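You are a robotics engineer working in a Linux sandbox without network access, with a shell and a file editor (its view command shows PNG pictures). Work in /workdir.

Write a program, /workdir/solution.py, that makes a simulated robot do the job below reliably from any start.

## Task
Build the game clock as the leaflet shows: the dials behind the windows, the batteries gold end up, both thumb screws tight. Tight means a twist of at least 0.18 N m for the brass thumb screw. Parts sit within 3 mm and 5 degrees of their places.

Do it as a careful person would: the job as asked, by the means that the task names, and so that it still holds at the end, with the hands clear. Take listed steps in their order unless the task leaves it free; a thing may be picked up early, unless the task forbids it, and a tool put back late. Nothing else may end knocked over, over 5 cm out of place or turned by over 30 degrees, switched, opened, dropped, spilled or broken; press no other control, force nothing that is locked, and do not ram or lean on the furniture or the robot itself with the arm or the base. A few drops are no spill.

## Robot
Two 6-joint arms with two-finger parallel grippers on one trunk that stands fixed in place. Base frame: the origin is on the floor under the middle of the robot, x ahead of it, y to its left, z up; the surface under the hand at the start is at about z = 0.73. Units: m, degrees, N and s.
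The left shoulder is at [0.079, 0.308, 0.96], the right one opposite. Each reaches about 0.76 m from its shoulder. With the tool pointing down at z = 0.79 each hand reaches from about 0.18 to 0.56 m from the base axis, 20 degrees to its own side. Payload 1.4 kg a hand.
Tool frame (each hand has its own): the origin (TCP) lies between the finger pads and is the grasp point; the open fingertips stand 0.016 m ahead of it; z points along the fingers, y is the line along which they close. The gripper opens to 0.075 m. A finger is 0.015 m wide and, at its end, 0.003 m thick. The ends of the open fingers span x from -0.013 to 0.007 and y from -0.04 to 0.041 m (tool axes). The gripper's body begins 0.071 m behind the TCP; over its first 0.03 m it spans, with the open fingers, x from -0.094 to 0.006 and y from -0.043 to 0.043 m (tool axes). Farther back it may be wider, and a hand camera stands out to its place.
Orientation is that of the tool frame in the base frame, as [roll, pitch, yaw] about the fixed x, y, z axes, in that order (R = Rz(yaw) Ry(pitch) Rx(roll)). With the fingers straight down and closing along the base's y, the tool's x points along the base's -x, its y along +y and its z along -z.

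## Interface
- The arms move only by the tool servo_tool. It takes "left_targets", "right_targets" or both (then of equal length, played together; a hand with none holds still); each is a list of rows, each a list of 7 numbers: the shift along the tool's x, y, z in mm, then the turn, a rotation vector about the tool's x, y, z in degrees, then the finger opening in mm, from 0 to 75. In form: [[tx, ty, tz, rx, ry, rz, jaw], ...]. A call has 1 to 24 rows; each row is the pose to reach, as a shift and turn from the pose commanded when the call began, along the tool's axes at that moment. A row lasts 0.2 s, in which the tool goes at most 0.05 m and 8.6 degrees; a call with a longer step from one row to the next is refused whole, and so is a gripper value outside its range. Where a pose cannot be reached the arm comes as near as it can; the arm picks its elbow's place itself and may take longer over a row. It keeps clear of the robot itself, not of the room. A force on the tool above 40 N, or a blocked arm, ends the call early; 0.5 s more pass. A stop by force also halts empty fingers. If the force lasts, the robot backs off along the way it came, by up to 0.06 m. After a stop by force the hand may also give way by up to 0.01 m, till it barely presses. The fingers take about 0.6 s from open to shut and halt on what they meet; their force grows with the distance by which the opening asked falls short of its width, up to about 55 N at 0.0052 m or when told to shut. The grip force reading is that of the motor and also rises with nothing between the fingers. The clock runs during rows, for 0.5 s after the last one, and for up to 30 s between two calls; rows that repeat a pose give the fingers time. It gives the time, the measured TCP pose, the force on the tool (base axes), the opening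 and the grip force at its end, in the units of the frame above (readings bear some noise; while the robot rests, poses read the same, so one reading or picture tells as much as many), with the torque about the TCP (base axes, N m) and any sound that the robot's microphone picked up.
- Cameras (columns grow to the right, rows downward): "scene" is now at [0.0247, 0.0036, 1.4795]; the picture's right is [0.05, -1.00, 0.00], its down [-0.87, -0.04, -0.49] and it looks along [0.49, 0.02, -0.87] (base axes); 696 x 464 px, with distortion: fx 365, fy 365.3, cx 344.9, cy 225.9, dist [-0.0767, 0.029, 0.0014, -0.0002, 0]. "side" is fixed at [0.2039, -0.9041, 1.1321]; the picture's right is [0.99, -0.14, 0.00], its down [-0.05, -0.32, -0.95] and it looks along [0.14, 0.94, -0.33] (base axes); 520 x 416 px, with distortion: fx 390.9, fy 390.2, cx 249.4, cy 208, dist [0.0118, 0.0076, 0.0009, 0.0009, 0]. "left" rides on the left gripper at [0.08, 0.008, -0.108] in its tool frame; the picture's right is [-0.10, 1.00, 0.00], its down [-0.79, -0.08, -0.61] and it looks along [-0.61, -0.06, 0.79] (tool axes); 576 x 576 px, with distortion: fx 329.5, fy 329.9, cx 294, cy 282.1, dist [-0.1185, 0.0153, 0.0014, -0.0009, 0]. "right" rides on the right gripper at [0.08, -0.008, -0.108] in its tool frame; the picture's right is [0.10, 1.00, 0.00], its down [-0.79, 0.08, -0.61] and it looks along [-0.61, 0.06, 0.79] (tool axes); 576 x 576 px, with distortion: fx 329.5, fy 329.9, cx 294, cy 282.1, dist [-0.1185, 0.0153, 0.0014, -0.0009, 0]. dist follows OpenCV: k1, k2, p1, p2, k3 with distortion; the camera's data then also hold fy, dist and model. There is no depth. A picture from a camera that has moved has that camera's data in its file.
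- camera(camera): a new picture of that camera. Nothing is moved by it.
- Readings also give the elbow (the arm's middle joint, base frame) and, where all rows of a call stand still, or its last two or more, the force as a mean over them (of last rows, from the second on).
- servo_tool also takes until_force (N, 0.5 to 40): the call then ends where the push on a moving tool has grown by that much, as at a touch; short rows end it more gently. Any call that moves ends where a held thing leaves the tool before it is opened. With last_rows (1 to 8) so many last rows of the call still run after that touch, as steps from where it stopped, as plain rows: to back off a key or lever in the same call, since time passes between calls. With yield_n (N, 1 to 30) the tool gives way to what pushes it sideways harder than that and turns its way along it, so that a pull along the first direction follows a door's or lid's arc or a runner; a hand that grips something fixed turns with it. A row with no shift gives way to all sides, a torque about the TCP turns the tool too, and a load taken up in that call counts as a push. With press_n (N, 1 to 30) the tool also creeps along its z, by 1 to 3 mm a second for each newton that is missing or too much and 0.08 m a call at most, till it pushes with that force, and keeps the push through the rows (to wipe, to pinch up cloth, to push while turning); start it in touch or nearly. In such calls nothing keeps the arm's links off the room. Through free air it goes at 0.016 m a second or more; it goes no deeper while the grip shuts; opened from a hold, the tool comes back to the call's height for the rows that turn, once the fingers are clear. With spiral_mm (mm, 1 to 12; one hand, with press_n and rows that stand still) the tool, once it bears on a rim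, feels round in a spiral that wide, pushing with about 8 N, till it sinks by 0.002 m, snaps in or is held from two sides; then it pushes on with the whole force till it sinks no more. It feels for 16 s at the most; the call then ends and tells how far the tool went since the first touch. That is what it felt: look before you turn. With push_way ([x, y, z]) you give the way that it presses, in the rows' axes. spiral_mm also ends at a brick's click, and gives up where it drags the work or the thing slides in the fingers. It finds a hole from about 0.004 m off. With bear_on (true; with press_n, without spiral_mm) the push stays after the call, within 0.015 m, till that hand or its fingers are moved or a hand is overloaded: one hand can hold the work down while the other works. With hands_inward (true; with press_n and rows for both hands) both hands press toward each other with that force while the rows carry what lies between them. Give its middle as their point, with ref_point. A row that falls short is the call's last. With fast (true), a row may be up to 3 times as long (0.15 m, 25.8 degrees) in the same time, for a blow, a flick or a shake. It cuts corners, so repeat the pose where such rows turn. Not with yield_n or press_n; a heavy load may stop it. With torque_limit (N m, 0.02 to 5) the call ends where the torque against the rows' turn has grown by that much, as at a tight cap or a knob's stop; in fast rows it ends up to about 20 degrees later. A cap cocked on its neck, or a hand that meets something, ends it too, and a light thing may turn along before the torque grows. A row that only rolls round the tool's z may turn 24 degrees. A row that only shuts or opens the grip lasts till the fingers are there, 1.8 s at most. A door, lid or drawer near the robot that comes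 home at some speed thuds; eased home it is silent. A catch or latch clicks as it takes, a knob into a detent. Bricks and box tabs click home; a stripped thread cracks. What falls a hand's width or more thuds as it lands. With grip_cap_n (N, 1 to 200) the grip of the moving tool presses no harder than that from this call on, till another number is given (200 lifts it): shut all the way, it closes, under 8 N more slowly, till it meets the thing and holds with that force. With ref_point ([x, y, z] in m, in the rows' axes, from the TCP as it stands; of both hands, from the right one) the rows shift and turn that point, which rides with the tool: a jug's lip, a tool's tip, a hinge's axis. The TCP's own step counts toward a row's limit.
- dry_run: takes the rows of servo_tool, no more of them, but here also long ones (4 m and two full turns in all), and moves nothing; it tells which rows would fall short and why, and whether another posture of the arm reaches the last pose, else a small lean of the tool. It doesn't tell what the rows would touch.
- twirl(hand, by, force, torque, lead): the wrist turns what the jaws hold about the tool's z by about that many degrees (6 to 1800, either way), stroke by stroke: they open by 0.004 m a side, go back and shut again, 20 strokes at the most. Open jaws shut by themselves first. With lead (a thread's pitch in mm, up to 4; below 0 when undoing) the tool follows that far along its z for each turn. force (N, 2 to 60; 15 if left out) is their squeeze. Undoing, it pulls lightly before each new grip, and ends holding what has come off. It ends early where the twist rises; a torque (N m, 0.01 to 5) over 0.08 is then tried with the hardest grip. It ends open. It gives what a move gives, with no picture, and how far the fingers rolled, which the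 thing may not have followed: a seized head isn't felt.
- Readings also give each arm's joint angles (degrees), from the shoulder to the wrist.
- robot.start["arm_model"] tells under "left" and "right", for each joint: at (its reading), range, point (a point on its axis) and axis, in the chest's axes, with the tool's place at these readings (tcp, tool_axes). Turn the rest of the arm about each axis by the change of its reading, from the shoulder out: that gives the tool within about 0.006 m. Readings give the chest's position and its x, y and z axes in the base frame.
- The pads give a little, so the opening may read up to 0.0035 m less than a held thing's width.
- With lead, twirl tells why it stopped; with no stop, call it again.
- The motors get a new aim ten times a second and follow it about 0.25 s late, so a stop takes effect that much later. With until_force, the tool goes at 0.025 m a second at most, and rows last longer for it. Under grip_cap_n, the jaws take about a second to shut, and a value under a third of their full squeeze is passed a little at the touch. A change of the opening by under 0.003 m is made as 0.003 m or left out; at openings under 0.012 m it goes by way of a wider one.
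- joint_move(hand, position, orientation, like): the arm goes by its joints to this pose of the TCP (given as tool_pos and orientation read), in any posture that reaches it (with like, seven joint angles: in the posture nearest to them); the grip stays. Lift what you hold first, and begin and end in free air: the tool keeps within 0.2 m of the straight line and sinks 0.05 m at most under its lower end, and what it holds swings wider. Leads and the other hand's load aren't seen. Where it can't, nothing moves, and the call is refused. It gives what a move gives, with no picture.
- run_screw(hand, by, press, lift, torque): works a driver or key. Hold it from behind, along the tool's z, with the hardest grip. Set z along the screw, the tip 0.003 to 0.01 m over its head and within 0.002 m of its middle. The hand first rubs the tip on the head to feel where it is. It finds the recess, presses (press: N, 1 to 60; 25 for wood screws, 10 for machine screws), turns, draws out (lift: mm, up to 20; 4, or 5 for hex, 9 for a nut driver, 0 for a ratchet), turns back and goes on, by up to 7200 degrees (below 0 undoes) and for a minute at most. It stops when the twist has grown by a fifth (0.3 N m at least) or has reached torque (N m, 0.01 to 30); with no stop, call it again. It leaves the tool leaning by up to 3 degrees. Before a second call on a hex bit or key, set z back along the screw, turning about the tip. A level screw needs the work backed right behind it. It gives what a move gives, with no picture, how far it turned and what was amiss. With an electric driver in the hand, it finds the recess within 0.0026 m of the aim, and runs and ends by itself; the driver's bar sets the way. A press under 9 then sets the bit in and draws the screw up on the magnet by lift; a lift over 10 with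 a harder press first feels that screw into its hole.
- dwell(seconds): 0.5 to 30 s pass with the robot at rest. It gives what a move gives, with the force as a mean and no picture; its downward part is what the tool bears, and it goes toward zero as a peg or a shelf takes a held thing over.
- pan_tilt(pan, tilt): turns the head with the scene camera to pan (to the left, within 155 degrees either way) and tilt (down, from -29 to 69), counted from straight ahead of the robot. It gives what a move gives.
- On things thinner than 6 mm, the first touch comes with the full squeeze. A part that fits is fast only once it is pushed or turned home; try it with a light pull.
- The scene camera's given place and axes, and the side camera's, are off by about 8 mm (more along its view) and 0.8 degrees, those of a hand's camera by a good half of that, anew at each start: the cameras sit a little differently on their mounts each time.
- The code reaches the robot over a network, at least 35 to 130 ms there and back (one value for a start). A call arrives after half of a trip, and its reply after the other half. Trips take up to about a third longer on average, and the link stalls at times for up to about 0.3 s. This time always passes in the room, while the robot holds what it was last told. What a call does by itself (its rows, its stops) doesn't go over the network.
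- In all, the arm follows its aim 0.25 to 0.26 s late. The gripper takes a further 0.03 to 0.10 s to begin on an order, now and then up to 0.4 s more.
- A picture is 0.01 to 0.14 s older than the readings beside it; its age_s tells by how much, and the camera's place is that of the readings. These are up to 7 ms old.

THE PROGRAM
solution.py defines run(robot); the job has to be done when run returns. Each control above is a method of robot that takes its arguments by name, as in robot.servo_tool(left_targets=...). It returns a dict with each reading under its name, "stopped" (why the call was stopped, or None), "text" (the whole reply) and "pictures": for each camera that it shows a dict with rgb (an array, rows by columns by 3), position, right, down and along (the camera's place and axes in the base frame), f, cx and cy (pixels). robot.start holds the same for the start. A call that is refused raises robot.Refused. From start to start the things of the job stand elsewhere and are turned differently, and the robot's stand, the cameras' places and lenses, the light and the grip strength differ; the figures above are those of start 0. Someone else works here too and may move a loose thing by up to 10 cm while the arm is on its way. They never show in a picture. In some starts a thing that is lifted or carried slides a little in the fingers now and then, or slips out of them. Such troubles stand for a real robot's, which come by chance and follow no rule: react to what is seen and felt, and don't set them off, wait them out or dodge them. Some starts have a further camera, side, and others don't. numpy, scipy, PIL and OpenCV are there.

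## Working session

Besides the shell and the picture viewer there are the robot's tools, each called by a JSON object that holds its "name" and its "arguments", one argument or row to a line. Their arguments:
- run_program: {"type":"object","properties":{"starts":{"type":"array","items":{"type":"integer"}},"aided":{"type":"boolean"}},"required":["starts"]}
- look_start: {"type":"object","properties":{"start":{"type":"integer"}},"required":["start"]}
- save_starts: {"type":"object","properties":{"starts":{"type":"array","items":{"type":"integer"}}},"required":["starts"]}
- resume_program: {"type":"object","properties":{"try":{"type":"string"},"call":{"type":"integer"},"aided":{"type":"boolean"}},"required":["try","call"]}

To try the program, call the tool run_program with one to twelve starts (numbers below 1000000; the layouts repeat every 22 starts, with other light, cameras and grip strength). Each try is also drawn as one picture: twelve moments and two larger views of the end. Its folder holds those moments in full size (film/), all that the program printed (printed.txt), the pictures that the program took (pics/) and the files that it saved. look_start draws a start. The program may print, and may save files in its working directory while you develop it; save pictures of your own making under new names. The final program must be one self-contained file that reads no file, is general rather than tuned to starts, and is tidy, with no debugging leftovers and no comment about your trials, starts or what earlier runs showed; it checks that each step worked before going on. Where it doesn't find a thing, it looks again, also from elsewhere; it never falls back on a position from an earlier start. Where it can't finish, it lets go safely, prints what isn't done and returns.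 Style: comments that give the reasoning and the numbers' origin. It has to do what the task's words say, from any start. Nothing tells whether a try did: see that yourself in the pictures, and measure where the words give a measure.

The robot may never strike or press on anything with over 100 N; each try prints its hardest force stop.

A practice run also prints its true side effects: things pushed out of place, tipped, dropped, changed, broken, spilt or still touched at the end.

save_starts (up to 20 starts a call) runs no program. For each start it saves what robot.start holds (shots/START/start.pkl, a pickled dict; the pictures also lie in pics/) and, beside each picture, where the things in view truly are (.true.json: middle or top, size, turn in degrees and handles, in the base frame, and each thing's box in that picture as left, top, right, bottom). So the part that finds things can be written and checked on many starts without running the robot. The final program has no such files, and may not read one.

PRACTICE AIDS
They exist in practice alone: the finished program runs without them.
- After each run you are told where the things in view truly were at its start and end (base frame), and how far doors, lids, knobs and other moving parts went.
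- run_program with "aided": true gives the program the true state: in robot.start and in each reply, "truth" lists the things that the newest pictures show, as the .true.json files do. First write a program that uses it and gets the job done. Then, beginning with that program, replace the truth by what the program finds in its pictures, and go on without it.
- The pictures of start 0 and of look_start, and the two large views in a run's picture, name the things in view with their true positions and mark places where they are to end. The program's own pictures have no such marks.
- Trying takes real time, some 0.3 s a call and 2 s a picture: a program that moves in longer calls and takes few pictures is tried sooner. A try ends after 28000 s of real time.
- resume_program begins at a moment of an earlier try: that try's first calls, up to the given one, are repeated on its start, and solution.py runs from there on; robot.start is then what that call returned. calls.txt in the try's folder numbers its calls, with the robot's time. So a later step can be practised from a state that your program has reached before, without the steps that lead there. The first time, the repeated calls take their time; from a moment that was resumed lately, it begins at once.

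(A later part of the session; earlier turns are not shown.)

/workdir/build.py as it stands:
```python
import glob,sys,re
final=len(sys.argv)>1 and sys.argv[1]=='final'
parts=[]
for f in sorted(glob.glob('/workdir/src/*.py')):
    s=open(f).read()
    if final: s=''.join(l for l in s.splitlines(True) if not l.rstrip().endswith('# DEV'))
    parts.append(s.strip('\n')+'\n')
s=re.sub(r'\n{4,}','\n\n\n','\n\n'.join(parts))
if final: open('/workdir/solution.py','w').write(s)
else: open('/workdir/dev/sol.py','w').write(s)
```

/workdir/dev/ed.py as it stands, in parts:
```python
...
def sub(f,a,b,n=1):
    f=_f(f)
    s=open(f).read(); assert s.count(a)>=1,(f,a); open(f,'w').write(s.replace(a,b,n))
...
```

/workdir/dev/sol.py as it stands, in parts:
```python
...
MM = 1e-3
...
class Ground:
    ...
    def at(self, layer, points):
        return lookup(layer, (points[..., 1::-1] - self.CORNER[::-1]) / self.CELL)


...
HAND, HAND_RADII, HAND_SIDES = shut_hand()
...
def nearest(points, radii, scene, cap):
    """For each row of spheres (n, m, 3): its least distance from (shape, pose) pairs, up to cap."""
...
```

```bash
cd /workdir; ls runs/048_start205 | head -20; ls runs/048_start205/pics | sed -n 95,135p | tr '\n' ' '; cat dev/why.py dev/vw.py dev/rig.py dev/mock.py
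```

```text
c137.pkl
c166.pkl
c201.pkl
c235.pkl
c256.pkl
c284.pkl
c297.pkl
c323.pkl
c351.pkl
c381.pkl
c396.pkl
c454.pkl
c458.pkl
c462.pkl
c466.pkl
c470.pkl
c474.pkl
c478.pkl
c482.pkl
c486.pkl
204_right.json 204_right.png 206_right.json 206_right.png 211_right.json 211_right.png 214_right.json 214_right.png 217_right.json 217_right.png 222_right.json 222_right.png 228_right.json 228_right.png 232_right.json 232_right.png 239_left.json 239_left.png 242_left.json 242_left.png 244_left.json 244_left.png 253_left.json 253_left.png 256_left.json 256_left.png 258_left.json 258_left.png 264_left.json 264_left.png 269_left.json 269_left.png 273_left.json 273_left.png 276_left.json 276_left.png 278_left.json 278_left.png 283_left.json 283_left.png 286_left.json """why.py run[:call] kind : why a thing has no grip"""
from mock import *
def why(b,t,gone=()):
    p=b.planner;g=p.grips[t.kind];poses=alike(t.kind,t.pose());tools=poses[:,None]@g.approach
    ok=workable(tools);T=tools[ok];W=np.broadcast_to(g.opening,ok.shape)[ok];st=p.strain(T)
    print(t.kind,np.round(t.middle()*1000),'axis',np.round(t.pose()[:3,2],2),'workable',ok.sum(),'reach',np.isfinite(st).sum(0))
    for h,hand in enumerate(b.hands):
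        s=np.isfinite(st[:,h])
        if not s.any(): continue
        q=hand.arm.angles(T[s]);base=hand.clearance(q,W[s],scene=[],cap=.012,alone=True)
        pts,rad=hand.spheres(hand.arm,q,W[s])
        D={o.kind+'%d'%i:nearest(pts,rad,[(o.shape,o.pose())],.012) for i,o in enumerate(b.world.things) if o is not t and o.kind not in gone}
        tot=np.min([base]+list(D.values()),0)
        for i in np.argsort(-tot)[:4]:
            print('  ',hand.arm.name,'tilt %.0f close.z %.2f base %.1f'%(angle_between(T[s][i,:3,2],-Z)/DEG,T[s][i,2,1],base[i]*1000),{k:round(v[i]*1000,1) for k,v in D.items() if v[i]<.005})
if __name__=='__main__':
    r,*n=sys.argv[1].split(':');b=restore(cp(r,*map(int,n)))
    for t in b.world.things:
        if t.kind==sys.argv[2]: why(b,t,sys.argv[3:])
        elif t.kind in('holder',): print(t.kind,np.round(t.middle()*1000),np.round(t.pose()[:3,0],2))
"""vw.py run idx... : re-digests logged looks from their snapshots. idx may be n or n:x0,y0,size (crop)"""
from rr import *
def looks(run): return [x for x in load(run) if x[0]=='look']
def redo(x,log=True):
    w=World.__new__(World);w.arms,w.things,P,w.pictures,w.case,w.sought=pickle.loads(x[4]);arms,things=w.arms,w.things
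    for t in things:
        t.shape=SHAPES[t.kind]
        if not hasattr(t,"speed"): t.speed,t.track=np.zeros(3),None
    w.time=0
    w.P=np.zeros((72+240,)*2);w.P[:len(P),:len(P)]=P;w.ground=Ground(arms);w.rng=np.random.default_rng(0);w.excused=[];w.ground.inside+=1;w.astray=set(os.environ.get('ASTRAY','').split(','))-{''}
    if log: w.note=lambda arm,view,k,f,tag:f and print('     %s %s sc %.2f sup %.2f ag %.2f sp %.2f sh %.2f st %.1f/%.1f'%(k,tag,f.score,f.support,f.agree,f.spill,f.share,*f.dev),f.motion/np.repeat((MM,DEG),3))
    a=w.arms[x[1]=='right'];p=pic(x[2]);return w,a,w.digest(a,p),p
def tile(ims,n=3):
    ims=ims+[0*ims[0]]*(-len(ims)%n) if len(ims)>n else ims
    return np.vstack([np.hstack(ims[i:i+n]) for i in range(0,len(ims),n)])
if __name__=='__main__':
    L=looks(sys.argv[1]);print(len(L),'looks');ims=[];raw='raw' in sys.argv;quiet='q' in sys.argv
    for s in sys.argv[2:]:
        if s in('raw','q'): continue
        i,*c=s.split(':');print('look',i);w,a,v,p=redo(L[int(i)],not quiet)
        x0,y0,n=map(int,c[0].split(',')) if c else (0,0,576);k=576/n
        im=cv2.resize(bright(p['rgb'],v.exposure),None,fx=k,fy=k,interpolation=cv2.INTER_CUBIC) if raw else draw(w,a,v,p['rgb'],k)
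        ims.append(cv2.resize(im[int(y0*k):int(y0*k)+(576 if c else 480),int(x0*k):int(x0*k)+576],(576,576 if c else 480)))
    save('a',tile(ims))
"""development wrapper: logs everything for replay, saves checkpoints for resume_program"""
import sys,pickle,time,cv2,numpy as np,traceback,glob,os
sys.path.insert(0,'/workdir/dev')
import sol
from sol import *
np.set_printoptions(precision=2,suppress=True,linewidth=200)
LOG=open('rec.pkl','wb')
def rec(*a): pickle.dump(a,LOG);LOG.flush()
def hlog(self,what,*a):
    if what=='read': rec('read',{k:v for k,v in a[0].items() if k!='pictures'})
    elif what=='look':
        p=dict(a[0]);p['rgb']=cv2.imencode('.png',p['rgb'])[1];rec('look',self.arm.name,p,[x.side.copy() for x in self.world.arms],pickle.dumps((self.world.arms,self.world.things,self.world.P[:72+6*26,:72+6*26].astype(float),self.world.pictures,self.world.case,self.world.sought)))
    else: rec(what,self.arm.name,*a)
Hand.log=hlog
class Counted:
    def __init__(s,robot,n=0): s.robot,s.n,s.start,s.Refused=robot,n,robot.start,robot.Refused
    def __getattr__(s,k):
        def f(**kw):
            s.n+=1;return getattr(s.robot,k)(**kw)
        return f
def checkpoint(b,name):
    r=b.hands[0].robot
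    for h in b.hands: h.robot=None;h.reply={k:v for k,v in h.reply.items() if k!='pictures'}
    pickle.dump((b,r.n),open('c%d.pkl'%r.n,'wb'));print('== %s | call %d look %d t %.0f cpu %.0f'%(name,r.n,b.world.pictures,b.active.reply['time_s'],time.process_time()))
    for h in b.hands: h.robot=r
Builder.mark=checkpoint
def restore(robot,path):
    b,n=pickle.load(open(path,'rb'));r=Counted(robot,n) if robot else None
    for h in b.hands: h.robot=r
    for t in b.world.things:
        t.shape=SHAPES[t.kind]
        if not hasattr(t,'speed'): t.speed,t.track=np.zeros(3),None
    if not hasattr(b.world,'time'): b.world.time=max(h.reply['time_s'] for h in b.hands)
    if not hasattr(b,'placed'): b.placed=b.world.case is not None and b.site is None
    old=b.seats;b.planner=Planner(b.world,b.hands);b.seats=b.planner.seats
    for s,o in zip(b.seats,old): s.thing,s.twist=o.thing,o.twist
    for h in b.hands: h.balks=getattr(h,'balks',0)
    b.vain=getattr(b,'vain',0);b.scout.lure=getattr(b.scout,'lure',1.);b.shoves=getattr(b,'shoves',4);b.world.astray=set();b.world.excused=getattr(b.world,'excused',None) or []
    return b
def begin(robot):
    rec('start',robot.start)
    return Builder(Counted(robot))
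def inventory(b):
    for t in b.world.things:
        T=t.pose();print('  ',t.kind,t.belief,np.round(t.middle()*1000),'yaw %.0f tilt %.0f'%(np.arctan2(T[1,0],T[0,0])/DEG,angle_between(T[:3,2],Z)/DEG))
def quiet(f):
    def g(*a):
        out=sys.stdout;sys.stdout=open('log.txt','w',buffering=1)
        try: f(*a)
        except Exception: traceback.print_exc(file=sys.stdout);print('CRASH')
        sys.stdout=out;L=open('log.txt').read().splitlines();T={}
        for l in L:
            if l.startswith(('Trouble','Giving','The ','CRASH')): T[l[:90]]=T.get(l[:90],0)+1
        print(' | '.join('%dx %s'%(n,l.replace('Trouble: ','')) for l,n in T.items())[:600])
    return g
@quiet
def whole(robot):
    b=begin(robot);b.attempt(b.survey);inventory(b);b.build();b.finish();checkpoint(b,'end')
@quiet
def onward(robot,path):
    b=restore(robot,path);b.build();b.finish();checkpoint(b,'end')
@quiet
def some(robot,table):
    """table: (checkpoint, number of moves); the one whose time matches is taken"""
    def when(p): return max(h.reply['time_s'] for h in pickle.load(open(p,'rb'))[0].hands)
    path,n=min(((f'/workdir/runs/{p}.pkl',n) for p,n in table),key=lambda e:abs(when(e[0])-robot.start['time_s']))
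    print(path,when(path),robot.start['time_s']);b=restore(robot,path)
    for _ in range(n):
        name,move=b.next_step()
        if not name: break
        b.mark(name);b.attempt(move)
    checkpoint(b,'end');print('The last:',b.next_step()[0])
@quiet
def until(robot,n):
    b=begin(robot);b.attempt(b.survey);inventory(b);step=b.next_step
    b.next_step=lambda:(None,None) if b.seats[n].thing else step()
    del b.next_step
    Builder._step=Builder.next_step;Builder.next_step=lambda s:(None,None) if s.seats[n].thing else s._step()
    b.build();checkpoint(b,'end')
"""mock.py run [checkpoint] : plays the job from a checkpoint with an ideal arm and perfect sight"""
from rr import *
import re
def ideal():
    def send(self,aims,**o):
        self.calls=getattr(self,'calls',0)+1+len(aims)//24;self.reply['time_s']+=.2*len(aims)+.6
        self.aim=aims[-1]
    def follow(self,path,free=True,**o):
        path=np.array(path)
        if room(path).min() < -DEG: raise Trouble("a move is out of reach")
        send(self,list(path));self.arm.q=path[-1].copy();self.reply[self.arm.name+'_ft_torque']=[0,0,.5 if o.get('torque_limit') or len(path)==1 else 0]
        return np.zeros(6)
    def grip(self,w,**o):
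        self.jaw=w;self.arm.width=w if w else getattr(self,'want',0)
    def look(self):
        w=self.world;w.pictures+=1
        for t in w.things: t.seen,t.hidden,t.belief=w.pictures,False,4
    Hand.send,Hand.follow,Hand.grip,Hand.look=send,follow,grip,look
    Hand.sync=lambda s:None;Hand.command=lambda s,q:True
    i0=Carry.__init__
    def init(s,w,m,t): i0(s,w,m,t);m.hand.want=m.width
    Carry.__init__=init
    t0=Twirl.__init__
    def tinit(s,*a): t0(s,*a);s.hand.want=.022
    Twirl.__init__=tinit
    Builder.seek=lambda s,seats:not s.missing(seats)
    Builder.PATIENCE=5
    s0=Builder.shove
    def shove(s,t,gone=()):
        plan=s.planner.shove(t,gone);T=t.pose();r=s0(s,t,gone)
        if r:
            d=(plan[2]-plan[1])[:3,3];n=s.world.add(t.kind,shifted(T,d-unit(d)*.008),spread(1,1));n.belief=4
        else: print('no shove for',t.kind)
        return r
    Builder.shove=shove
def restore(path):
    b,n=pickle.load(open(path,'rb'))
    for t in b.world.things:
        t.shape=SHAPES[t.kind]
        if not hasattr(t,'speed'): t.speed,t.track=np.zeros(3),None
    b.world.time=0
    if not hasattr(b,'placed'): b.placed=b.world.case is not None and b.site is None
    old=b.seats;b.planner=Planner(b.world,b.hands);b.seats=b.planner.seats
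    for s,o in zip(b.seats,old): s.thing,s.twist=o.thing,o.twist
    for h in b.hands: h.balks=getattr(h,'balks',0)
    b.vain=getattr(b,'vain',0);b.scout.lure=getattr(b.scout,'lure',1.);b.shoves=getattr(b,'shoves',4);b.world.astray=set();b.world.excused=getattr(b.world,'excused',None) or []
    return b
def cp(run,n=None):
    d=glob.glob(f'/workdir/runs/{run}*')[0] if not os.path.isdir(f'/workdir/runs/{run}') else f'/workdir/runs/{run}'
    return d+'/c%d.pkl'%(n or min(int(re.findall(r'c(\d+).pkl',f)[0]) for f in glob.glob(d+'/c*.pkl')))
if __name__=='__main__':
    ideal();verbose='v' in sys.argv
    if not verbose:
        s0=sol.say;sol.say=lambda *a:None if str(a[0]).startswith('  ') else s0(*a)
    for r in [a for a in sys.argv[1:] if a!='v']:
        r,*n=r.split(':');b=restore(cp(r,*map(int,n)));t=time.time();print('#####',r,compare(b.world,int(r.split('start')[1]),False))
        for x in b.world.things: x.belief=max(x.belief,2)
        if not n: b.site,b.placed=None,False
        b.build();b.finish();print('cpu %.0f'%(time.time()-t))
```

```bash
cd /workdir; sed -n 1,85p src/75_planning.py; cd dev; python why.py 048_start205:454 "black plunger"; python why.py 048_start205:396 "black plunger"; python why.py 048_start205:381 "black plunger"; head -40 ../runs/048_start205/log.txt
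```

```text
# ------------------------------------------------------------------------------- planning
# Costs are sums of small numbers, 1 for a mild drawback; what can't be done costs infinity.

RISE = 0.04  # how far the hand comes straight down on a part, and lifts it
STROKE_GAP = 10 * MM  # how much wider than a screw's head the fingers go back round it
FETCH = 14  # seconds from choosing a grip until the fingers shut, as a rule
STOPOVER = 4  # the cost of putting a part down to grip it anew
# The upright hand round the head of a screw that stands in the case, every 15 degrees of roll.
TWIRLS = pose(about(Z, np.arange(24) * 15 * DEG) @ FLANGE[:3, :3], 0.137 * Z)
# The hand with its fingertips at the origin: leaning every way by up to 40 degrees, at every roll.
SHOVES = np.array([pose(about(Z, way) @ about(Y, lean) @ about(Z, roll) @ FLANGE[:3, :3]) @ pose(p=-16 * MM * Z)
                   for way, lean, roll in grid(range(0, 360, 45), (0, 12, 26, 40), range(0, 360, 30)) * DEG])


def cheapest(costs):
    return np.unravel_index(np.argmin(costs), costs.shape)


class Move:
    """One carrying of a thing: the hand, its grip, and the thing's poses as they suit that grip.

    end: the number of the goal that it goes to, or None for a stopover.
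    """

    def __init__(self, hand, grips, grip, start, goal, end):
        self.hand, self.grip, self.start, self.goal, self.end = hand, grip, start, goal, end
        self.tool, self.width = grips.tool[grip], grips.width[grip]
        self.approach, self.opening = grips.approach[grip], grips.opening[grip]


class Planner:
    """Chooses hands, grips and places. Its tables of costs run over (pose, hand, grip)."""

    def __init__(self, world, hands):
        self.world, self.hands = world, hands
        self.grips = {kind: Grips(kind) for kind in PINCHES}
        self.seats = seats(self.grips)

    def strain(self, tools, low=0, high=RISE):
        """The cost of each hand's posture (last axis) on the straight way up from tool poses."""
        ends = np.array([shifted(tools, np.multiply.outer(rise, Z)) for rise in (low, high)])
        costs = []
        for hand in self.hands:
            q = solve(hand.arm.base @ nudge(hand.arm.errors[4]), ends) - hand.arm.errors[0]
            # The wrist's stop comes sooner by its offset; with the arm far out, by nearly twice that.
            spare = np.minimum(room(q), room(q + hand.arm.errors[0] * (0, 0, 0, 1.8, 0, 0))).min(0)
            cost = np.interp(spare / DEG, (4, 9, 14, 20), (2, 0.5, 0.15, 0))
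            cost += np.clip(np.abs(q[0, ..., 4]) / (40 * DEG) - 1, 0, 2)
            costs.append(np.where(spare > 4 * DEG, cost, np.inf))
        # The wrist has to stay off the slab that the arms stand on.
        wrist = apply(ends[0], inv(FLANGE)[:3, 3])
        slab = np.where((wrist[..., 0] < 0.21) & (wrist[..., 2] < 0.96), np.inf, 0)
        return np.stack(costs, -1) + slab[..., None]

    def stances(self, tools, width, scene, low=0, high=RISE, cost=0, usable=workable):
        """The costs of tools (pose, grip) that are open so wide, among the things of a scene."""
        low, width, cost = (np.broadcast_to(a, tools.shape[:2]) for a in (low, width, cost))
        cost = cost + 3 * np.abs(tools[..., 2, 1])
        costs = np.full((*tools.shape[:2], 2), np.inf)
        some = usable(tools) & np.isfinite(cost)
        costs[some] = cost[some, None] + self.strain(tools[some], low[some], high)
        for hand, table in zip(self.hands, np.moveaxis(costs, -1, 0)):
            for share in (0, 0.5, 1):
                some = np.isfinite(table)
                if some.any():
                    rise = low[some] + share * (high - low[some])
                    q = hand.arm.angles(shifted(tools[some], np.outer(rise, Z)))
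                    clear = hand.clearance(q, width[some], scene=scene, cap=0.012, alone=True)
                    table[some] += np.where(clear > 3 * MM, 0.7 * (1 - clear / 0.012) ** 2, np.inf)
        return np.swapaxes(costs, 1, 2)

    def picks(self, thing, T, ghosts=(), gone=()):
        """The poses that are like T, and the costs of the grips on a thing that lies so.

        ghosts: (shape, pose) of what will be there by then. gone: things that will not.
        """
        world, grips, poses = self.world, self.grips[thing.kind], alike(thing.kind, T)
        tools = poses[:, None] @ grips.approach
        # A grip that has failed twice is given up, if the thing can be shoved instead.
        tried = sum(norm((tools - failure) * (1, 1, 1, 10)).sum(-1) < 0.8 for failure in thing.failures)
        cost = np.where((tried > 1) & (thing.kind not in ("case", "pane")), np.inf, 3.0 * tried)
        inside = [(t.shape, T @ t.local) for t in world.children(thing)]
        costs = self.stances(tools, grips.opening, world.obstacles(thing, *gone) + inside + list(ghosts), cost=cost)
        costs[:, [hand.held() not in (None, thing) for hand in self.hands]] = np.inf
        if thing.kind == "pane" and isinstance(thing.parent, Thing):
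holder [310. 219. 741.] [ 0. -1. -0.]
holder [ 310. -381.  741.] [-0. -1.  0.]
black plunger [272. 502. 742.] axis [ 0.1  1.  -0. ] workable 644 reach [208   0]
   left tilt 52 close.z 0.26 base 0.0 {}
   left tilt 52 close.z 0.26 base 0.0 {}
   left tilt 50 close.z -0.00 base 0.0 {}
   left tilt 50 close.z -0.00 base 0.0 {}
holder [310. 219. 741.] [ 0. -1. -0.]
holder [ 310. -381.  741.] [-0. -1.  0.]
holder [310. 220. 741.] [ 0. -1. -0.]
black plunger [249. 251. 749.] axis [-0.  0.  1.] workable 816 reach [314  66]
   left tilt 40 close.z -0.00 base 12.0 {}
   left tilt 30 close.z -0.00 base 12.0 {}
   left tilt 30 close.z -0.00 base 12.0 {}
   left tilt 20 close.z -0.00 base 12.0 {}
   right tilt 50 close.z -0.00 base 12.0 {}
   right tilt 40 close.z -0.00 base 12.0 {}
   right tilt 40 close.z -0.00 base 12.0 {}
   right tilt 50 close.z -0.00 base 12.0 {}
holder [ 310. -381.  741.] [-0. -1.  0.]
   holder 4 [309. 219. 741.] yaw -90 tilt 0
   rocker rest 4 [374.  28. 736.] yaw -74 tilt 0
   battery 4 [ 325. -213.  755.] yaw -0 tilt 0
   battery 4 [499. 204. 755.] yaw 21 tilt 0
   screw 4 [295.  45. 738.] yaw -49 tilt 65
   screw 4 [ 371. -262.  739.] yaw 161 tilt 65
   black plunger 3 [249. 251. 749.] yaw 11 tilt 0
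   top 4 [ 558. -343.  744.] yaw -163 tilt 0
   holder 4 [ 309. -381.  741.] yaw -90 tilt 0
   movement 4 [ 417. -493.  768.] yaw -155 tilt 0
   movement 4 [501. 142. 768.] yaw -144 tilt 0
   rocker 4 [369. -17. 734.] yaw 169 tilt 0
   case 4 [502. -74. 783.] yaw 88 tilt 0
   pane holder 4 [601. 164. 740.] yaw 80 tilt 0
   pane 3 [601. 164. 778.] yaw 80 tilt 1
   white plunger 2 [ 552. -226.  749.] yaw -28 tilt 0
== finding the case | call 66 look 18 t 143 cpu 35
  anchor [-1.3, -0.0, 1.7, 0.1, -0.0, 0.1]
facing 6.9
== choosing its place | call 75 look 21 t 159 cpu 39
site (array([ 0.34, -0.14]), 180, []) [14.4 11.  30.9]
== moving the case | call 75 look 21 t 159 cpu 85
case right cost 0.0 0 tilt 20/20 skew 0 t 159.0
  look 0 True False [-0.1, -0.0, 0.0, -0.0, -0.0, 0.0]
  look 1 True False [-0.1, 0.0, 0.0, -0.0, -0.0, -0.0]
  look 2 True False [-0.2, 0.0, 0.0, -0.0, -0.0, -0.0]
  miss [1.2, -0.4, 1.1, 0.1, 0.2, -0.0]
  width 11.9 of 12.0, 56 N
  hold True False case True [0.2, -0.1, -0.0, 0.0, -0.0, 0.1]
  hold True False case True [0.1, 0.1, 0.1, -0.0, -0.0, 0.1]
  down [-0.4, -1.3, 0.6, 0.3, -0.2, 0.1]
  put True [-1.1, -0.9, -0.0, -0.1, 0.0, -0.2]
== the pane (part 1) | call 99 look 27 t 230 cpu 89
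pane left cost 4.7 0 tilt 50/50 skew 11 t 123.7
  look 0 False True [-0.0, -0.1, 0.0, 0.0, -0.0, -0.0]
  anchor [0.9, 1.6, 0.9, -0.1, -0.0, 0.1]
  look 1 False True [-0.1, 0.0, 0.1, 0.0, -0.0, -0.0]
  look 2 False True [-0.1, 0.0, 0.1, 0.0, -0.0, -0.0]
  miss [2.5, -1.5, 1.6, 0.4, 0.1, -0.2]
  miss [-0.4, -1.0, 0.1, 0.3, 0.0, -0.3]
```

```bash
cd /workdir/dev; python vw.py 048_start205 102 103 104 105 120 121 q
```

```text
130 looks
look 102
look 103
look 104
look 105
look 120
look 121
```

View /workdir/v/a.png

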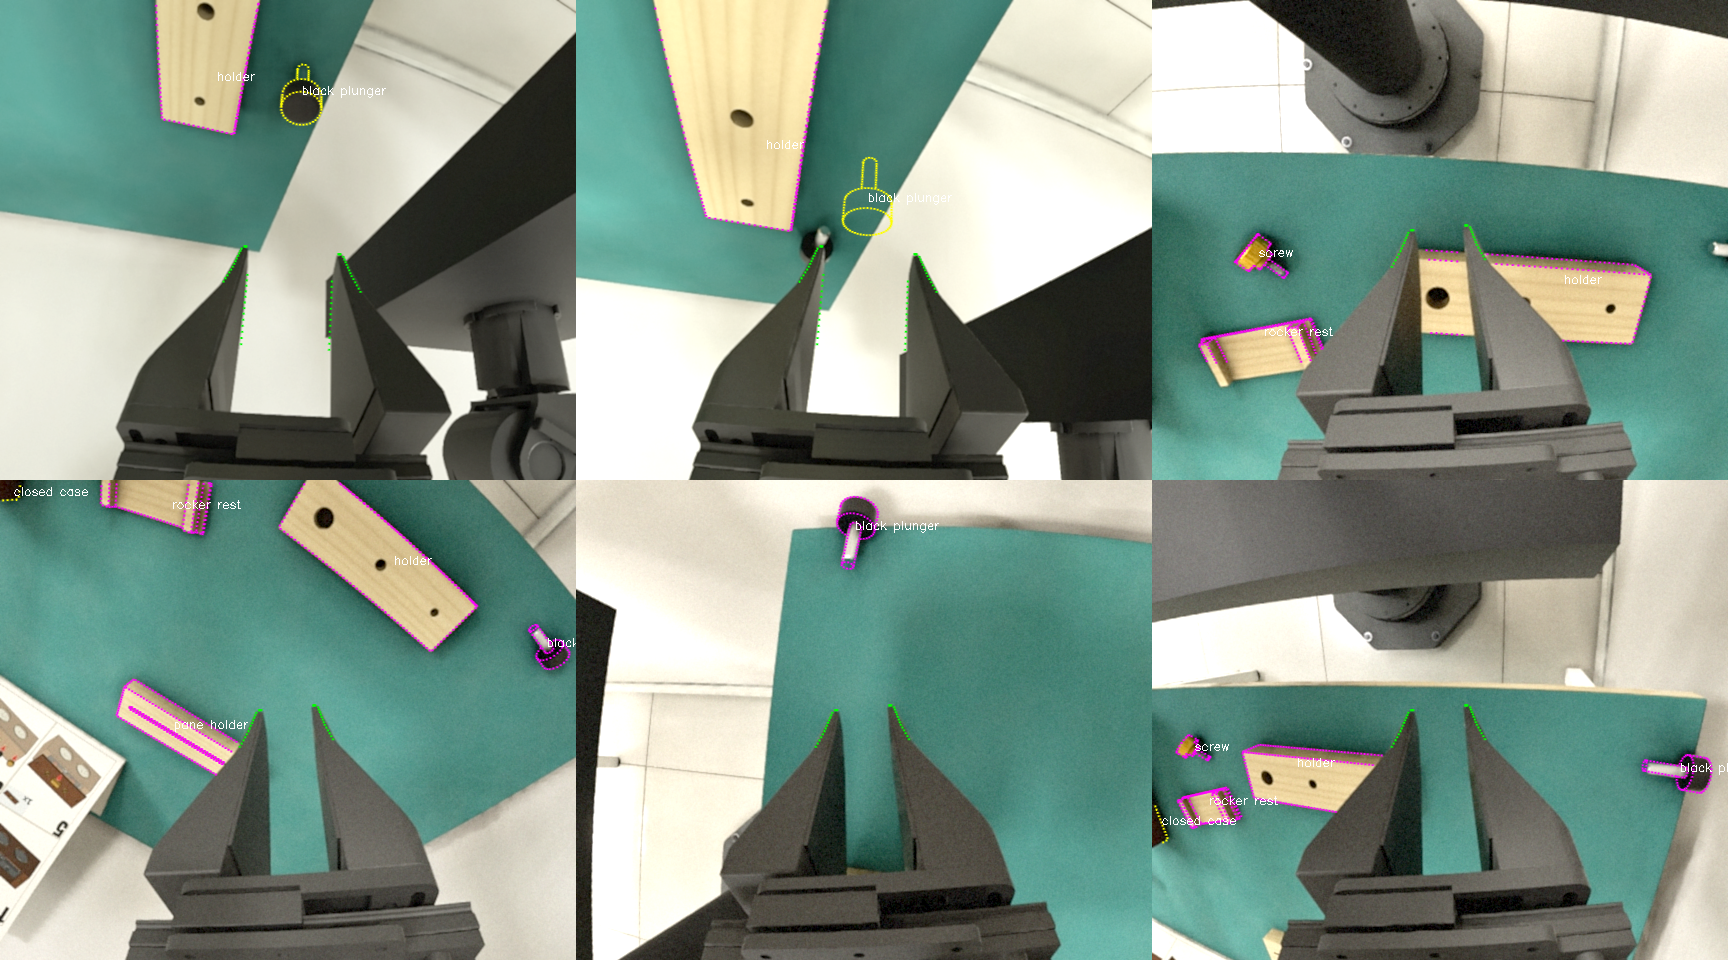

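```bash
cd /workdir; cat src/55_ground.py src/60_motion.py; ls runs/048_start205 | grep -v '^c[0-9]'
```

```text
class Ground:
    """A map of the table in 1 cm cells: where its top was seen, and where something unknown."""
    CELL, CORNER, SIZE = 0.01, np.array([-0.2, -1.2]), (140, 240)

    def __init__(self, arms):
        cells = self.CORNER + grid(*map(np.arange, self.SIZE)) * self.CELL
        self.points = np.c_[cells, np.full(len(cells), TABLE)]
        self.reach = np.min([norm(cells - arm.base[:2, 3]) for arm in arms], 0).reshape(self.SIZE)
        self.bare, self.strange, self.under = np.zeros((3, *self.SIZE), np.uint8)
        # Where the arms stand at the start, and round their feet, there is no wall.
        self.stood = np.zeros(self.SIZE, bool)
        for arm in arms:
            for centre, radius in [*zip(*arm_spheres(arm.frames())), (arm.base[:3, 3], 0.15),
                                   (arm.camera()[:3, 3], 0.02), (arm.tool()[:3, 3], 0.04)]:
                self.stood |= (norm(cells - centre[:2]) < radius + 0.02).reshape(self.SIZE)
        self.settle()

    def record(self, labels, lens, camera, things):
        """labels: a picture's, with the known things blanked. things: those just seen."""
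        seen = apply(inv(camera), self.points)
        label = np.where(norm(seen) < 0.8, lookup(labels, lens.project(seen)), UNSEEN).reshape(self.SIZE)
        self.bare |= label == COLOURS.index("table")
        self.strange += (label != COLOURS.index("table")) & (label != UNSEEN) & (self.strange < 2)
        for thing in things:
            cells = (apply(thing.pose(), thing.shape.body)[:, 1::-1] - self.CORNER[::-1]) / self.CELL
            cv2.fillConvexPoly(self.under, cv2.convexHull(cells.round().astype(np.int32)), 1)
        self.settle()

    def settle(self):
        """Works out how far each cell lies inside the table, from walls and from the unknown.

        A room is convex, so there is no wall within the hull of all that is known to be free.
        The leaflet stands behind the parts, 0.3 m high. So beyond the near half metre, a low
        hand keeps to where table or a part was seen, or to gaps in that under 9 cm wide.
        """
        def hull(mask):
            filled = np.zeros(self.SIZE, np.uint8)
            if mask.any():
                cv2.fillConvexPoly(filled, cv2.convexHull(cv2.findNonZero(mask)), 1)
            return filled

        def opened(mask, size):
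            return cv2.morphologyEx(mask.astype(np.uint8), cv2.MORPH_OPEN, np.ones((size, size)))

        top, unknown = hull(opened(self.bare, 3)), 1 - (self.bare | self.under)
        tall = cv2.dilate(opened(unknown, 9), np.ones((5, 5))) & unknown & (self.reach > 0.52)
        self.inside, self.room, self.free, self.apart = (
            cv2.distanceTransform(a, cv2.DIST_L2, 5) * self.CELL - self.CELL
            for a in (top, hull(top | self.stood), 1 - tall, 1 - opened(unknown, 3)))

    def at(self, layer, points):
        return lookup(layer, (points[..., 1::-1] - self.CORNER[::-1]) / self.CELL)
# ----------------------------------------------------------------------------- collisions

def shut_hand():
    """The hand as spheres (x, y, z, radius) in the tool frame, the fingers as points; and the
    side to which each moves when the hand opens."""
    points = []
    for z in np.array([16, 12, 8, 4, 0, -6, -12, -20, -28, -35, -46, -52, -62]) * MM:
        far, thick = finger(z)
        count = int((FINGER_NEAR - far) / (5 * MM if z > -0.015 else 10 * MM)) + 2
        points.append(grid(np.linspace(far, FINGER_NEAR, count), (-thick, -1e-6, 1e-6, thick), [z], [0]))
    # Body, motor, and the camera on its stalk; each a few mm larger than it is.
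    body = grid(np.linspace(-82, -5, 5), np.linspace(-36, 36, 5), [-85], [17])
    rest = [(-44, 0, -110, 37), (-44, 0, -140, 37), (-44, 0, -166, 42), (-85, 0, -100, 17),
            (90, 0, -120, 19), (55, 0, -125, 18), (20, 0, -120, 20)]
    spheres = np.vstack(points + [body * MM, np.array(rest) * MM])
    return spheres[:, :3], spheres[:, 3], np.outer(np.sign(spheres[:, 1]) * (spheres[:, 3] == 0), Y)


HAND, HAND_RADII, HAND_SIDES = shut_hand()


def hand_points(width):
    return HAND + np.multiply.outer(np.divide(width, 2), HAND_SIDES)


def arm_spheres(frames):
    """The motor that stands out from the wrist, then upper arm and forearm, as spheres:
    centres (..., n, 3) and radii."""
    joints = [F[..., :3, 3] for F in frames]
    share = np.linspace(0, 1, 6)[:, None]
    links = [joints[j][..., None, :] * (1 - share) + joints[j + 1][..., None, :] * share for j in (1, 2)]
    centres = np.concatenate([apply(frames[4], [(0.072, 0, 0)])] + links, -2)
    return centres, np.r_[0.042, np.tile(np.linspace(0.048, 0.056, 6), 2)]


def nearest(points, radii, scene, cap):
    """For each row of spheres (n, m, 3): its least distance from (shape, pose) pairs, up to cap."""
    least = np.full(len(points), cap)
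    for shape, T in scene:
        rows, cols = np.nonzero(norm(points - apply(T, shape.middle)) < shape.radius + radii + cap)
        local = apply(inv(T), points[rows, cols])
        near = (np.abs(local - shape.middle) - (shape.high - shape.middle)).max(-1) < radii[cols] + cap
        np.minimum.at(least, rows[near], shape.distance(local[near]) - radii[cols[near]])
    return least


# The slab that the arms stand on and their feet, as far out as dry_run finds the robot's body.
STAND = Shape([box("dark", (-300, 158), (-520, 520), (700, 905))]
              + both(lambda s: [rod("dark", 105, (905, 1000), (60, s * 300))]))


class Hand:
    """Moves one arm, and knows what is in its way."""
    # Friction holds each joint back by about this much; both ways are learnt as it moves.
    BAND = np.array([0.25, 0.8, 0.55, 0.5, 0.45, 0.35]) * DEG
    STIFFNESS = np.array([80, 80, 80, 30, 10, 10.0])  # N m / rad, from the sag under the case

    def __init__(self, robot, world, arm):
        self.robot, self.world, self.arm = robot, world, arm
        self.other = next(a for a in world.arms if a is not arm)
        self.lag = np.array([-self.BAND, self.BAND])
        self.jaw, self.load, self.home = arm.width, 0.0, arm.q.copy()
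        self.span = 0.0  # the opening that was read when it gripped what it holds
        self.balks = 0  # how often that has failed to go into its seat since
        self.reply = robot.start
        self.sync()

    def held(self):
        return next(iter(self.world.children(self.arm)), None)

    def lost_hold(self):
        """The fingers have closed further, to under half: what they held is gone."""
        return self.held() is not None and self.arm.width < self.span / 2

    # -- what is in the way

    def spheres(self, arm, q, width, carried=None):
        frames = arm.frames(q)
        load = apply(carried[1], carried[0].body) if carried else np.zeros((0, 3))
        centres, radii = arm_spheres(frames)
        points = apply(frames[-1], hand_points(width)), apply(frames[-1], load), centres
        return np.concatenate(points, -2), np.r_[HAND_RADII, np.zeros(len(load)), radii]

    def clearance(self, q, width=None, carried=None, scene=None, cap=0.03, alone=False):
        """The least distance from the surroundings, up to cap, at each of the postures q.

        carried: (shape, pose in the tool) of what the hand holds. scene: (shape, pose) pairs.
        alone: as if the other arm were parked.
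        """
        world = self.world
        if scene is None:
            scene = world.obstacles()
        reached, q = room(q) > 0, np.nan_to_num(q)
        points, radii = self.spheres(self.arm, q, self.jaw if width is None else width, carried)
        height = points[..., 2] - TABLE - radii
        aside = np.maximum(world.ground.at(world.ground.free, points) - radii, height - 0.3)
        walls = world.ground.at(world.ground.room, points) - radii
        # The fingertips may come as near to the table as a low part needs them to.
        least = np.minimum(np.min([height + 3 * MM * (radii == 0), aside, walls], (0, 2)),
                           nearest(points, radii, scene, cap))
        least = np.minimum(least, nearest(points[:, :-12], radii[:-12], [(STAND, np.eye(4))], cap))
        if carried:
            # A load stays above the table, in case it slips out.
            middle = apply(self.arm.tool(q) @ carried[1], carried[0].middle)
            least = np.minimum(least, np.maximum(world.ground.at(world.ground.inside, middle) / 2, 7 * MM))
        if not alone:
            theirs, sizes = self.spheres(self.other, self.other.q, self.other.width)
            # Every fifth point will do, with 15 mm to spare.
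            a, b = (np.flatnonzero((r > 0) | (np.arange(len(r)) % 5 == 0)) for r in (radii, sizes))
            apart = norm(points[:, a, None] - theirs[b]) - radii[a, None] - sizes[b] - 0.015
            least = np.minimum(least, apart.min((1, 2)))
        return np.where(reached, least, -1)

    def burden(self):
        thing = self.held()
        return thing and (thing.shape, thing.local)

    # -- moving

    def take(self, reply):
        """Takes in the readings of a reply."""
        for arm in self.world.arms:
            before = arm.q
            arm.read(reply)
            self.world.moved(arm, norm(arm.q - before))
        self.reply = reply
        self.world.tick(reply["time_s"])
        self.log("read", reply)  # DEV

    def command(self, q):
        """Commands a posture near by outright. Tells whether the robot took that.

        Rows count from the last command, which is never told; and the robot cuts a command
        short without a word where the arm is nearly stretched.
        """
        name, T = self.arm.name, chain(self.arm.base, q)[-1]
        angles = Rotation.from_matrix(T[:3, :3]).as_euler("xyz", degrees=True)
        try:
            self.take(self.robot.joint_move(hand=name, position=T[:3, 3].tolist(), orientation=angles.tolist(),
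                                            like=list(self.reply[name + "_joint angles"])))
        except self.robot.Refused:
            say("  refused", __import__("sys").exc_info()[1])  # DEV
            return False
        self.aim = q
        return True

    def sync(self):
        """Commands the posture that is read or, close to the robot's body, one nearer to home."""
        self.push = np.zeros(6)
        if not any(self.command(self.arm.q + share * (self.home - self.arm.q)) for share in (0, 0.05, 0.15, 0.4)):
            raise Trouble(f"the {self.arm.name} arm is stuck")

    def send(self, aims, **options):
        """Commands these joint angles in turn, a row each, as poses of the tool."""
        rows = [self.aim]
        for aim in aims:
            step = gap(*chain(self.arm.base, np.array([rows[-1], aim]))[-1])
            count = int(max(norm(step[:3]) / 0.04, norm(step[3:]) / (7.5 * DEG))) + 1
            rows += list(np.linspace(rows[-1], aim, count + 1)[1:])
        for first in range(0, len(rows) - 1, 24):
            part = np.array(rows[first:first + 25])
            poses = chain(self.arm.base, part)[-1]
            targets = np.c_[gap(poses[0], poses[1:]) / np.repeat((MM, DEG), 3),
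                            np.full(len(part) - 1, min(self.jaw / MM, 75))]
            self.aim = part[-1]
            try:
                self.take(self.robot.servo_tool(**{self.arm.name + "_targets": targets.tolist()}, **options))
                reason = self.reply["stopped"] or "out of reach" * ("out of reach" in self.reply["text"])
            except self.robot.Refused as refusal:
                reason = str(refusal)
            if reason:
                self.sync()
                raise Stopped(f"the {self.arm.name} arm was stopped: {reason}")

    def follow(self, path, free=True, **options):
        """Takes the motors along a path, aiming ahead by friction's lag and the load's sag.

        Returns how far the joints ended short. In free air the lags are corrected by that.
        """
        path, pushes, last = np.array(path), [], self.arm.q
        if room(path).min() < -DEG:
            raise Trouble(f"a move is out of the {self.arm.name} arm's reach")
        for q in path:
            self.push = np.clip(self.push + (q - last) / (0.1 * DEG), -1, 1)
            pushes.append(self.push)
            last = q
        frames = chain(self.arm.base, path)
        sag = levers(frames, frames[-1][:, :3, 3], -Z * self.load) / self.STIFFNESS
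        lags = self.lag.mean(0) + np.array(pushes) * np.diff(self.lag, axis=0) / 2
        # The shoulder's friction grows with its load: by half of the usual for each 0.25 m.
        lags[:, 1] *= 0.3 + 0.6 * self.arm.lever(path)[:, 1]
        aims = path - sag + lags
        self.send(list(aims) + [aims[-1]], **options)
        short = path[-1] - self.arm.q
        self.arm.side = np.where(np.abs(self.push) > 0.99, self.push, self.arm.side)
        if free:
            self.learn(short)
        self.log("follow", path[-1], self.aim, self.push, self.arm.q, self.load, free)  # DEV
        return short

    def learn(self, short, gain=0.35):
        self.lag += gain * np.clip(short, -DEG, DEG) * (np.outer((-1, 1), self.push) > 0.99)

    def grip(self, width):
        """Opens or shuts the fingers; the arm keeps its aim."""
        if abs(width - self.jaw) > 0.5 * MM:
            self.jaw = width
            self.send([self.aim] * 2)

    def straight(self, start, end, step=4 * MM):
        """Motor angles along a straight line of the tool, between two true poses."""
        way = gap(start, end)
        count = int(max(norm(way[:3]) / step, norm(way[3:]) / (step * 5))) + 1
        return self.arm.angles(start @ nudge(np.outer(np.arange(1, count + 1) / count, way)), self.arm.side)

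    def glide(self, end, step=6 * MM, free=True):
        """Moves the tool straight to a true pose."""
        return self.follow(self.straight(self.arm.tool(), end, step), free)

    def raised(self, q, lift, slants=(0, 0.5, 1)):
        """A posture with the hand about so much higher: straight up if possible, else by
        leaning the upper arm back, which always is."""
        T = self.arm.tool(q)
        inward = unit((self.arm.base[:3, 3] - T[:3, 3]) * (1, 1, 0))
        for slant in slants:
            higher = self.arm.angles(shifted(T, lift * (Z + slant * inward)))
            if room(higher) > 2 * DEG:
                return higher
        return q - np.eye(6)[1] * lift / norm((T[:3, 3] - self.arm.base[:3, 3])[:2])

    def route(self, start, goal, carried):
        """Corner postures of a free way between two postures, or None.

        If it can, the way keeps 25 mm clear, except near its ends, where it may begin as tight
        as the ends themselves; and it passes above the tallest part (0.11 m), since someone
        may have moved one.
        """
        ends = self.clearance(np.array([start, goal]), carried=carried)
        tips = self.arm.tool(np.array([start, goal]))[:, :3, 3]
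        known = {}

        def clear(a, b, floor, margin):
            q = np.linspace(a, b, int(np.abs(b - a).max() / (2.5 * DEG)) + 3)
            away = self.arm.tool(q)[:, None, :3, 3] - tips
            if ((away[..., 2] < 0.8 * norm(away[..., :2]) - 0.02).all(1) & (away[:, 0, 2] + tips[0, 2] < floor)).any():
                return False
            if (key := a.tobytes() + b.tobytes()) not in known:
                known[key] = self.clearance(q, carried=carried)
            need = np.minimum((np.minimum(ends, 0.4 * margin) + 8 * margin * norm(away)).min(1), margin)
            return (known[key] > need - 2 * MM).all()

        # The way bows outward round the shoulder, so the last choice draws the hand in as well.
        ups, downs = ([q] + [self.raised(q, lift) for lift in (0.04, 0.09, 0.14, 0.2)] + [self.raised(q, 0.14, [1])]
                      for q in (start, goal))
        for rule in ((TABLE + 0.13, 0.025), (TABLE + 0.13, 0.012), (0, 0.012), (0, 0.006)):
            for i, j in sorted(np.ndindex(6, 6), key=lambda ij: sum(ij) + 0.1 * max(ij)):
                corners = [start, ups[i], downs[j], goal]
                if all(clear(*corners[k:k + 2], *rule) for k in (1, 0, 2)):
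                    return corners[1 + (i == 0):3] + [goal] * (j > 0)
        return None

    def travel(self, goal):
        """Goes to a posture by a free way, easing into each corner."""
        if room(goal) < 0:
            raise Trouble(f"a place is out of the {self.arm.name} arm's reach")
        corners = self.route(self.arm.q, goal, self.burden())
        if corners is None:
            raise Trouble(f"the {self.arm.name} arm finds no free way")
        path = [self.arm.q]
        for corner in corners:
            poses = self.arm.tool(np.linspace(path[-1], corner, 9))
            steps = gap(poses[:-1], poses[1:])
            pace = 0.6 if self.load > 3 else 1
            count = int(max(norm(steps[:, :3]).sum() / 0.03, norm(steps[:, 3:]).sum() / (6 * DEG)) / pace) + 3
            ease = np.interp(np.arange(1, count + 1), np.arange(count + 1), np.r_[0, np.cumsum(
                np.minimum(np.minimum(np.arange(1, count + 1), np.arange(count, 0, -1)), 3))])
            path += list(path[-1] + np.outer(ease / ease[-1], corner - path[-1]))
        self.follow(path[1:], free=False)
        before = self.arm.tool()  # DEV
        if not self.command(self.aim):
            self.sync()
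        if norm(gap(before, self.arm.tool())[:3]) > 2 * MM: say("  anchor", gap(before, self.arm.tool()))  # DEV
        if np.abs(goal - self.arm.q).max() > 4 * DEG:
            self.sync()
            raise Trouble(f"the {self.arm.name} arm did not get where it was sent")

    def rise(self, lift):
        """Backs off upward, as the hand came."""
        self.follow(np.linspace(self.arm.q, self.raised(self.arm.q, lift), int(lift / 0.01) + 2)[1:], free=False)

    def park(self):
        """Takes the arm out of the way: drawn in, high, and as far to its side as there is room.
        With a load it stays out over the table."""
        rests = np.array([(np.sign(self.arm.base[1, 3]) * aside, *bends, 0, 0) for aside in (45, 30, 15, 0)
                          for bends in [(0, 10, -25), (15, -5, -25)] * bool(self.held()) or [(-15, 5, -10)]]) * DEG
        rest = rests[np.argmax(np.minimum(self.clearance(rests, carried=self.burden(), alone=True), 0.028))]
        if np.abs(self.arm.q - rest).max() > 5 * DEG:
            self.travel(rest)

    def look(self):
        picture = self.robot.camera(camera=self.arm.name)["pictures"][self.arm.name]
        self.log("look", picture)  # DEV
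        return self.world.digest(self.arm, picture)

    def log(self, *a):  # DEV
        pass  # DEV
calls.txt
film
film.png
log.txt
pics
printed.txt
rec.pkl
solution.py
```

View /workdir/runs/048_start205/film.png

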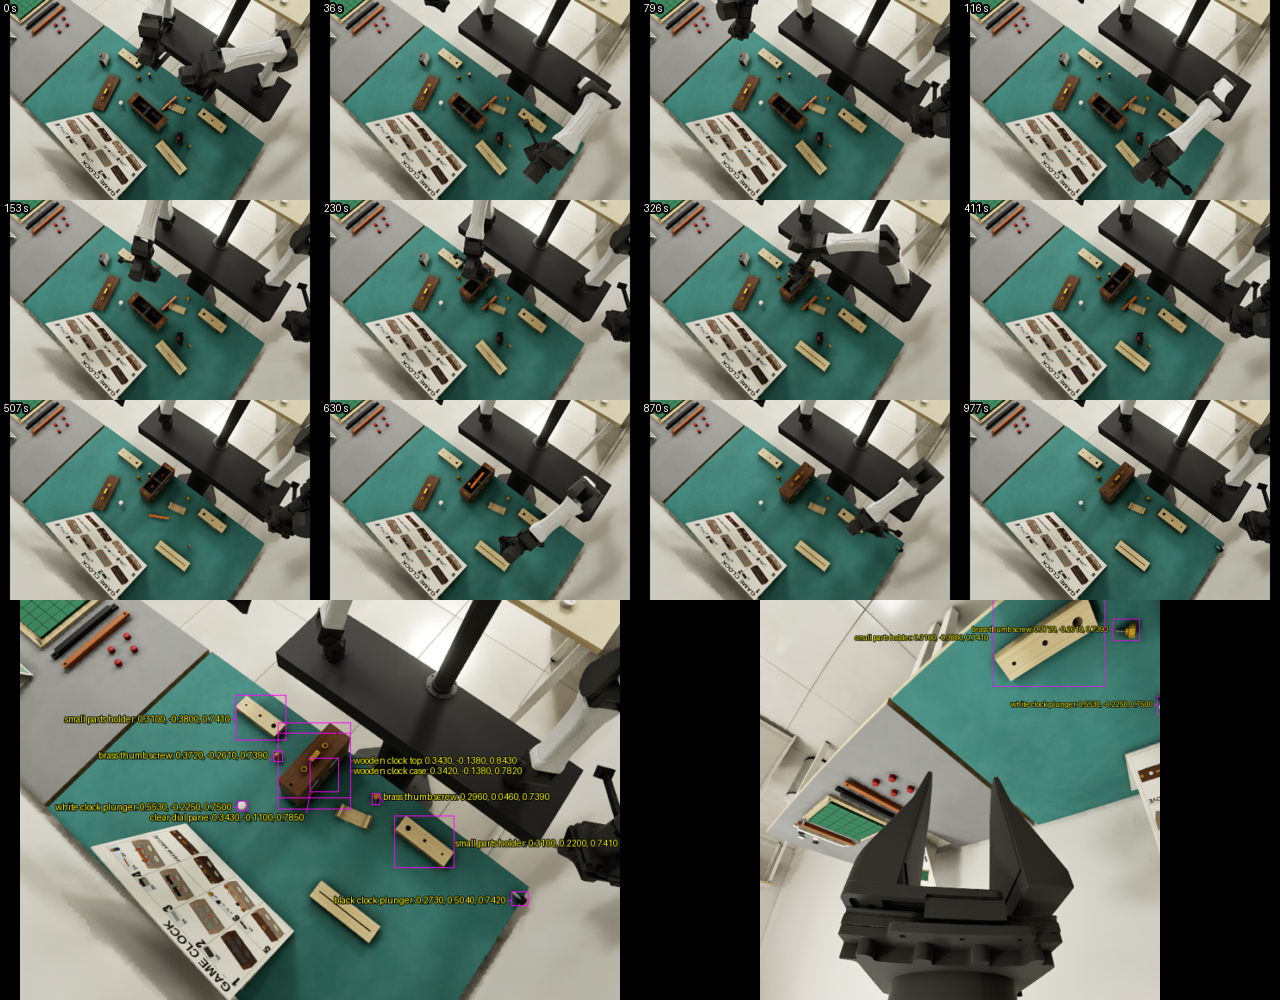

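```bash
cd /workdir/dev; cat ed.py; python - <<'E'
from ed import *
sub('60',"""        walls = world.ground.at(world.ground.room, points) - radii
        # The fingertips may come as near to the table as a low part needs them to.
        least = np.minimum(np.min([height + 3 * MM * (radii == 0), aside, walls], (0, 2)),
                           nearest(points, radii, scene, cap))
""","""        walls = world.ground.at(world.ground.room, points) - radii
        # The fingertips may come as near to the table, or to a wall, as a part there needs them to.
        tips = (radii == 0) & (np.arange(len(radii)) < len(HAND))
        least = np.minimum(np.min([height + 3 * MM * (radii == 0), aside, walls + 10 * MM * tips], (0, 2)),
                           nearest(points, radii, scene, cap))
""")
E
cd ..; python build.py; cd dev; python why.py 048_start205:454 "black plunger"; python mock.py 048_start205:454
```

```text
import glob
def _f(f): return glob.glob('/workdir/src/'+f+'*')[0] if '/' not in f else f
def sub(f,a,b,n=1):
    f=_f(f)
    s=open(f).read(); assert s.count(a)>=1,(f,a); open(f,'w').write(s.replace(a,b,n))
def between(f,a,b,new):
    """replaces from a up to (not including) b; b=None: to the end"""
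    f=_f(f)
    s=open(f).read(); i=s.index(a); j=s.index(b,i+1) if b else len(s); open(f,'w').write(s[:i]+new+s[j:])
holder [310. 219. 741.] [ 0. -1. -0.]
holder [ 310. -381.  741.] [-0. -1.  0.]
black plunger [272. 502. 742.] axis [ 0.1  1.  -0. ] workable 644 reach [208   0]
   left tilt 50 close.z -0.00 base 8.8 {}
   left tilt 50 close.z -0.00 base 7.2 {}
   left tilt 52 close.z 0.26 base 5.4 {}
   left tilt 52 close.z 0.26 base 3.8 {}
##### 048_start205 ['MISS battery', 'MISS battery', 'MISS black plunger', 'MISS case', 'MISS movement', 'MISS movement', 'MISS pane', 'MISS rocker', 'pane holder [-10.2   1.4  -0.1] yaw 11.8 tilt 0.4 b4', 'MISS top', 'FALSE closed case [ 0.34 -0.14  0.79] b4', 'FALSE black plunger [0.27 0.5  0.74] b3']
black plunger left cost 12.5 None tilt 50/50 skew 0 t 852.9
Trouble: the left arm finds no free way.
black plunger left cost 15.9 None tilt 50/50 skew 0 t 855.1
Trouble: the left arm finds no free way.
no shove for black plunger
Trouble: there is no way to bring the black plunger to its place.
black plunger left cost 12.8 None tilt 50/50 skew 0 t 861.5000000000001
Trouble: the left arm finds no free way.
black plunger left cost 15.4 None tilt 50/50 skew 0 t 870.5000000000001
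Trouble: the left arm finds no free way.
Giving up on the black plunger (part 8).
Not done: the black plunger is not in; the white plunger is not in; the screw is not in; the screw is not in
cpu 21
```

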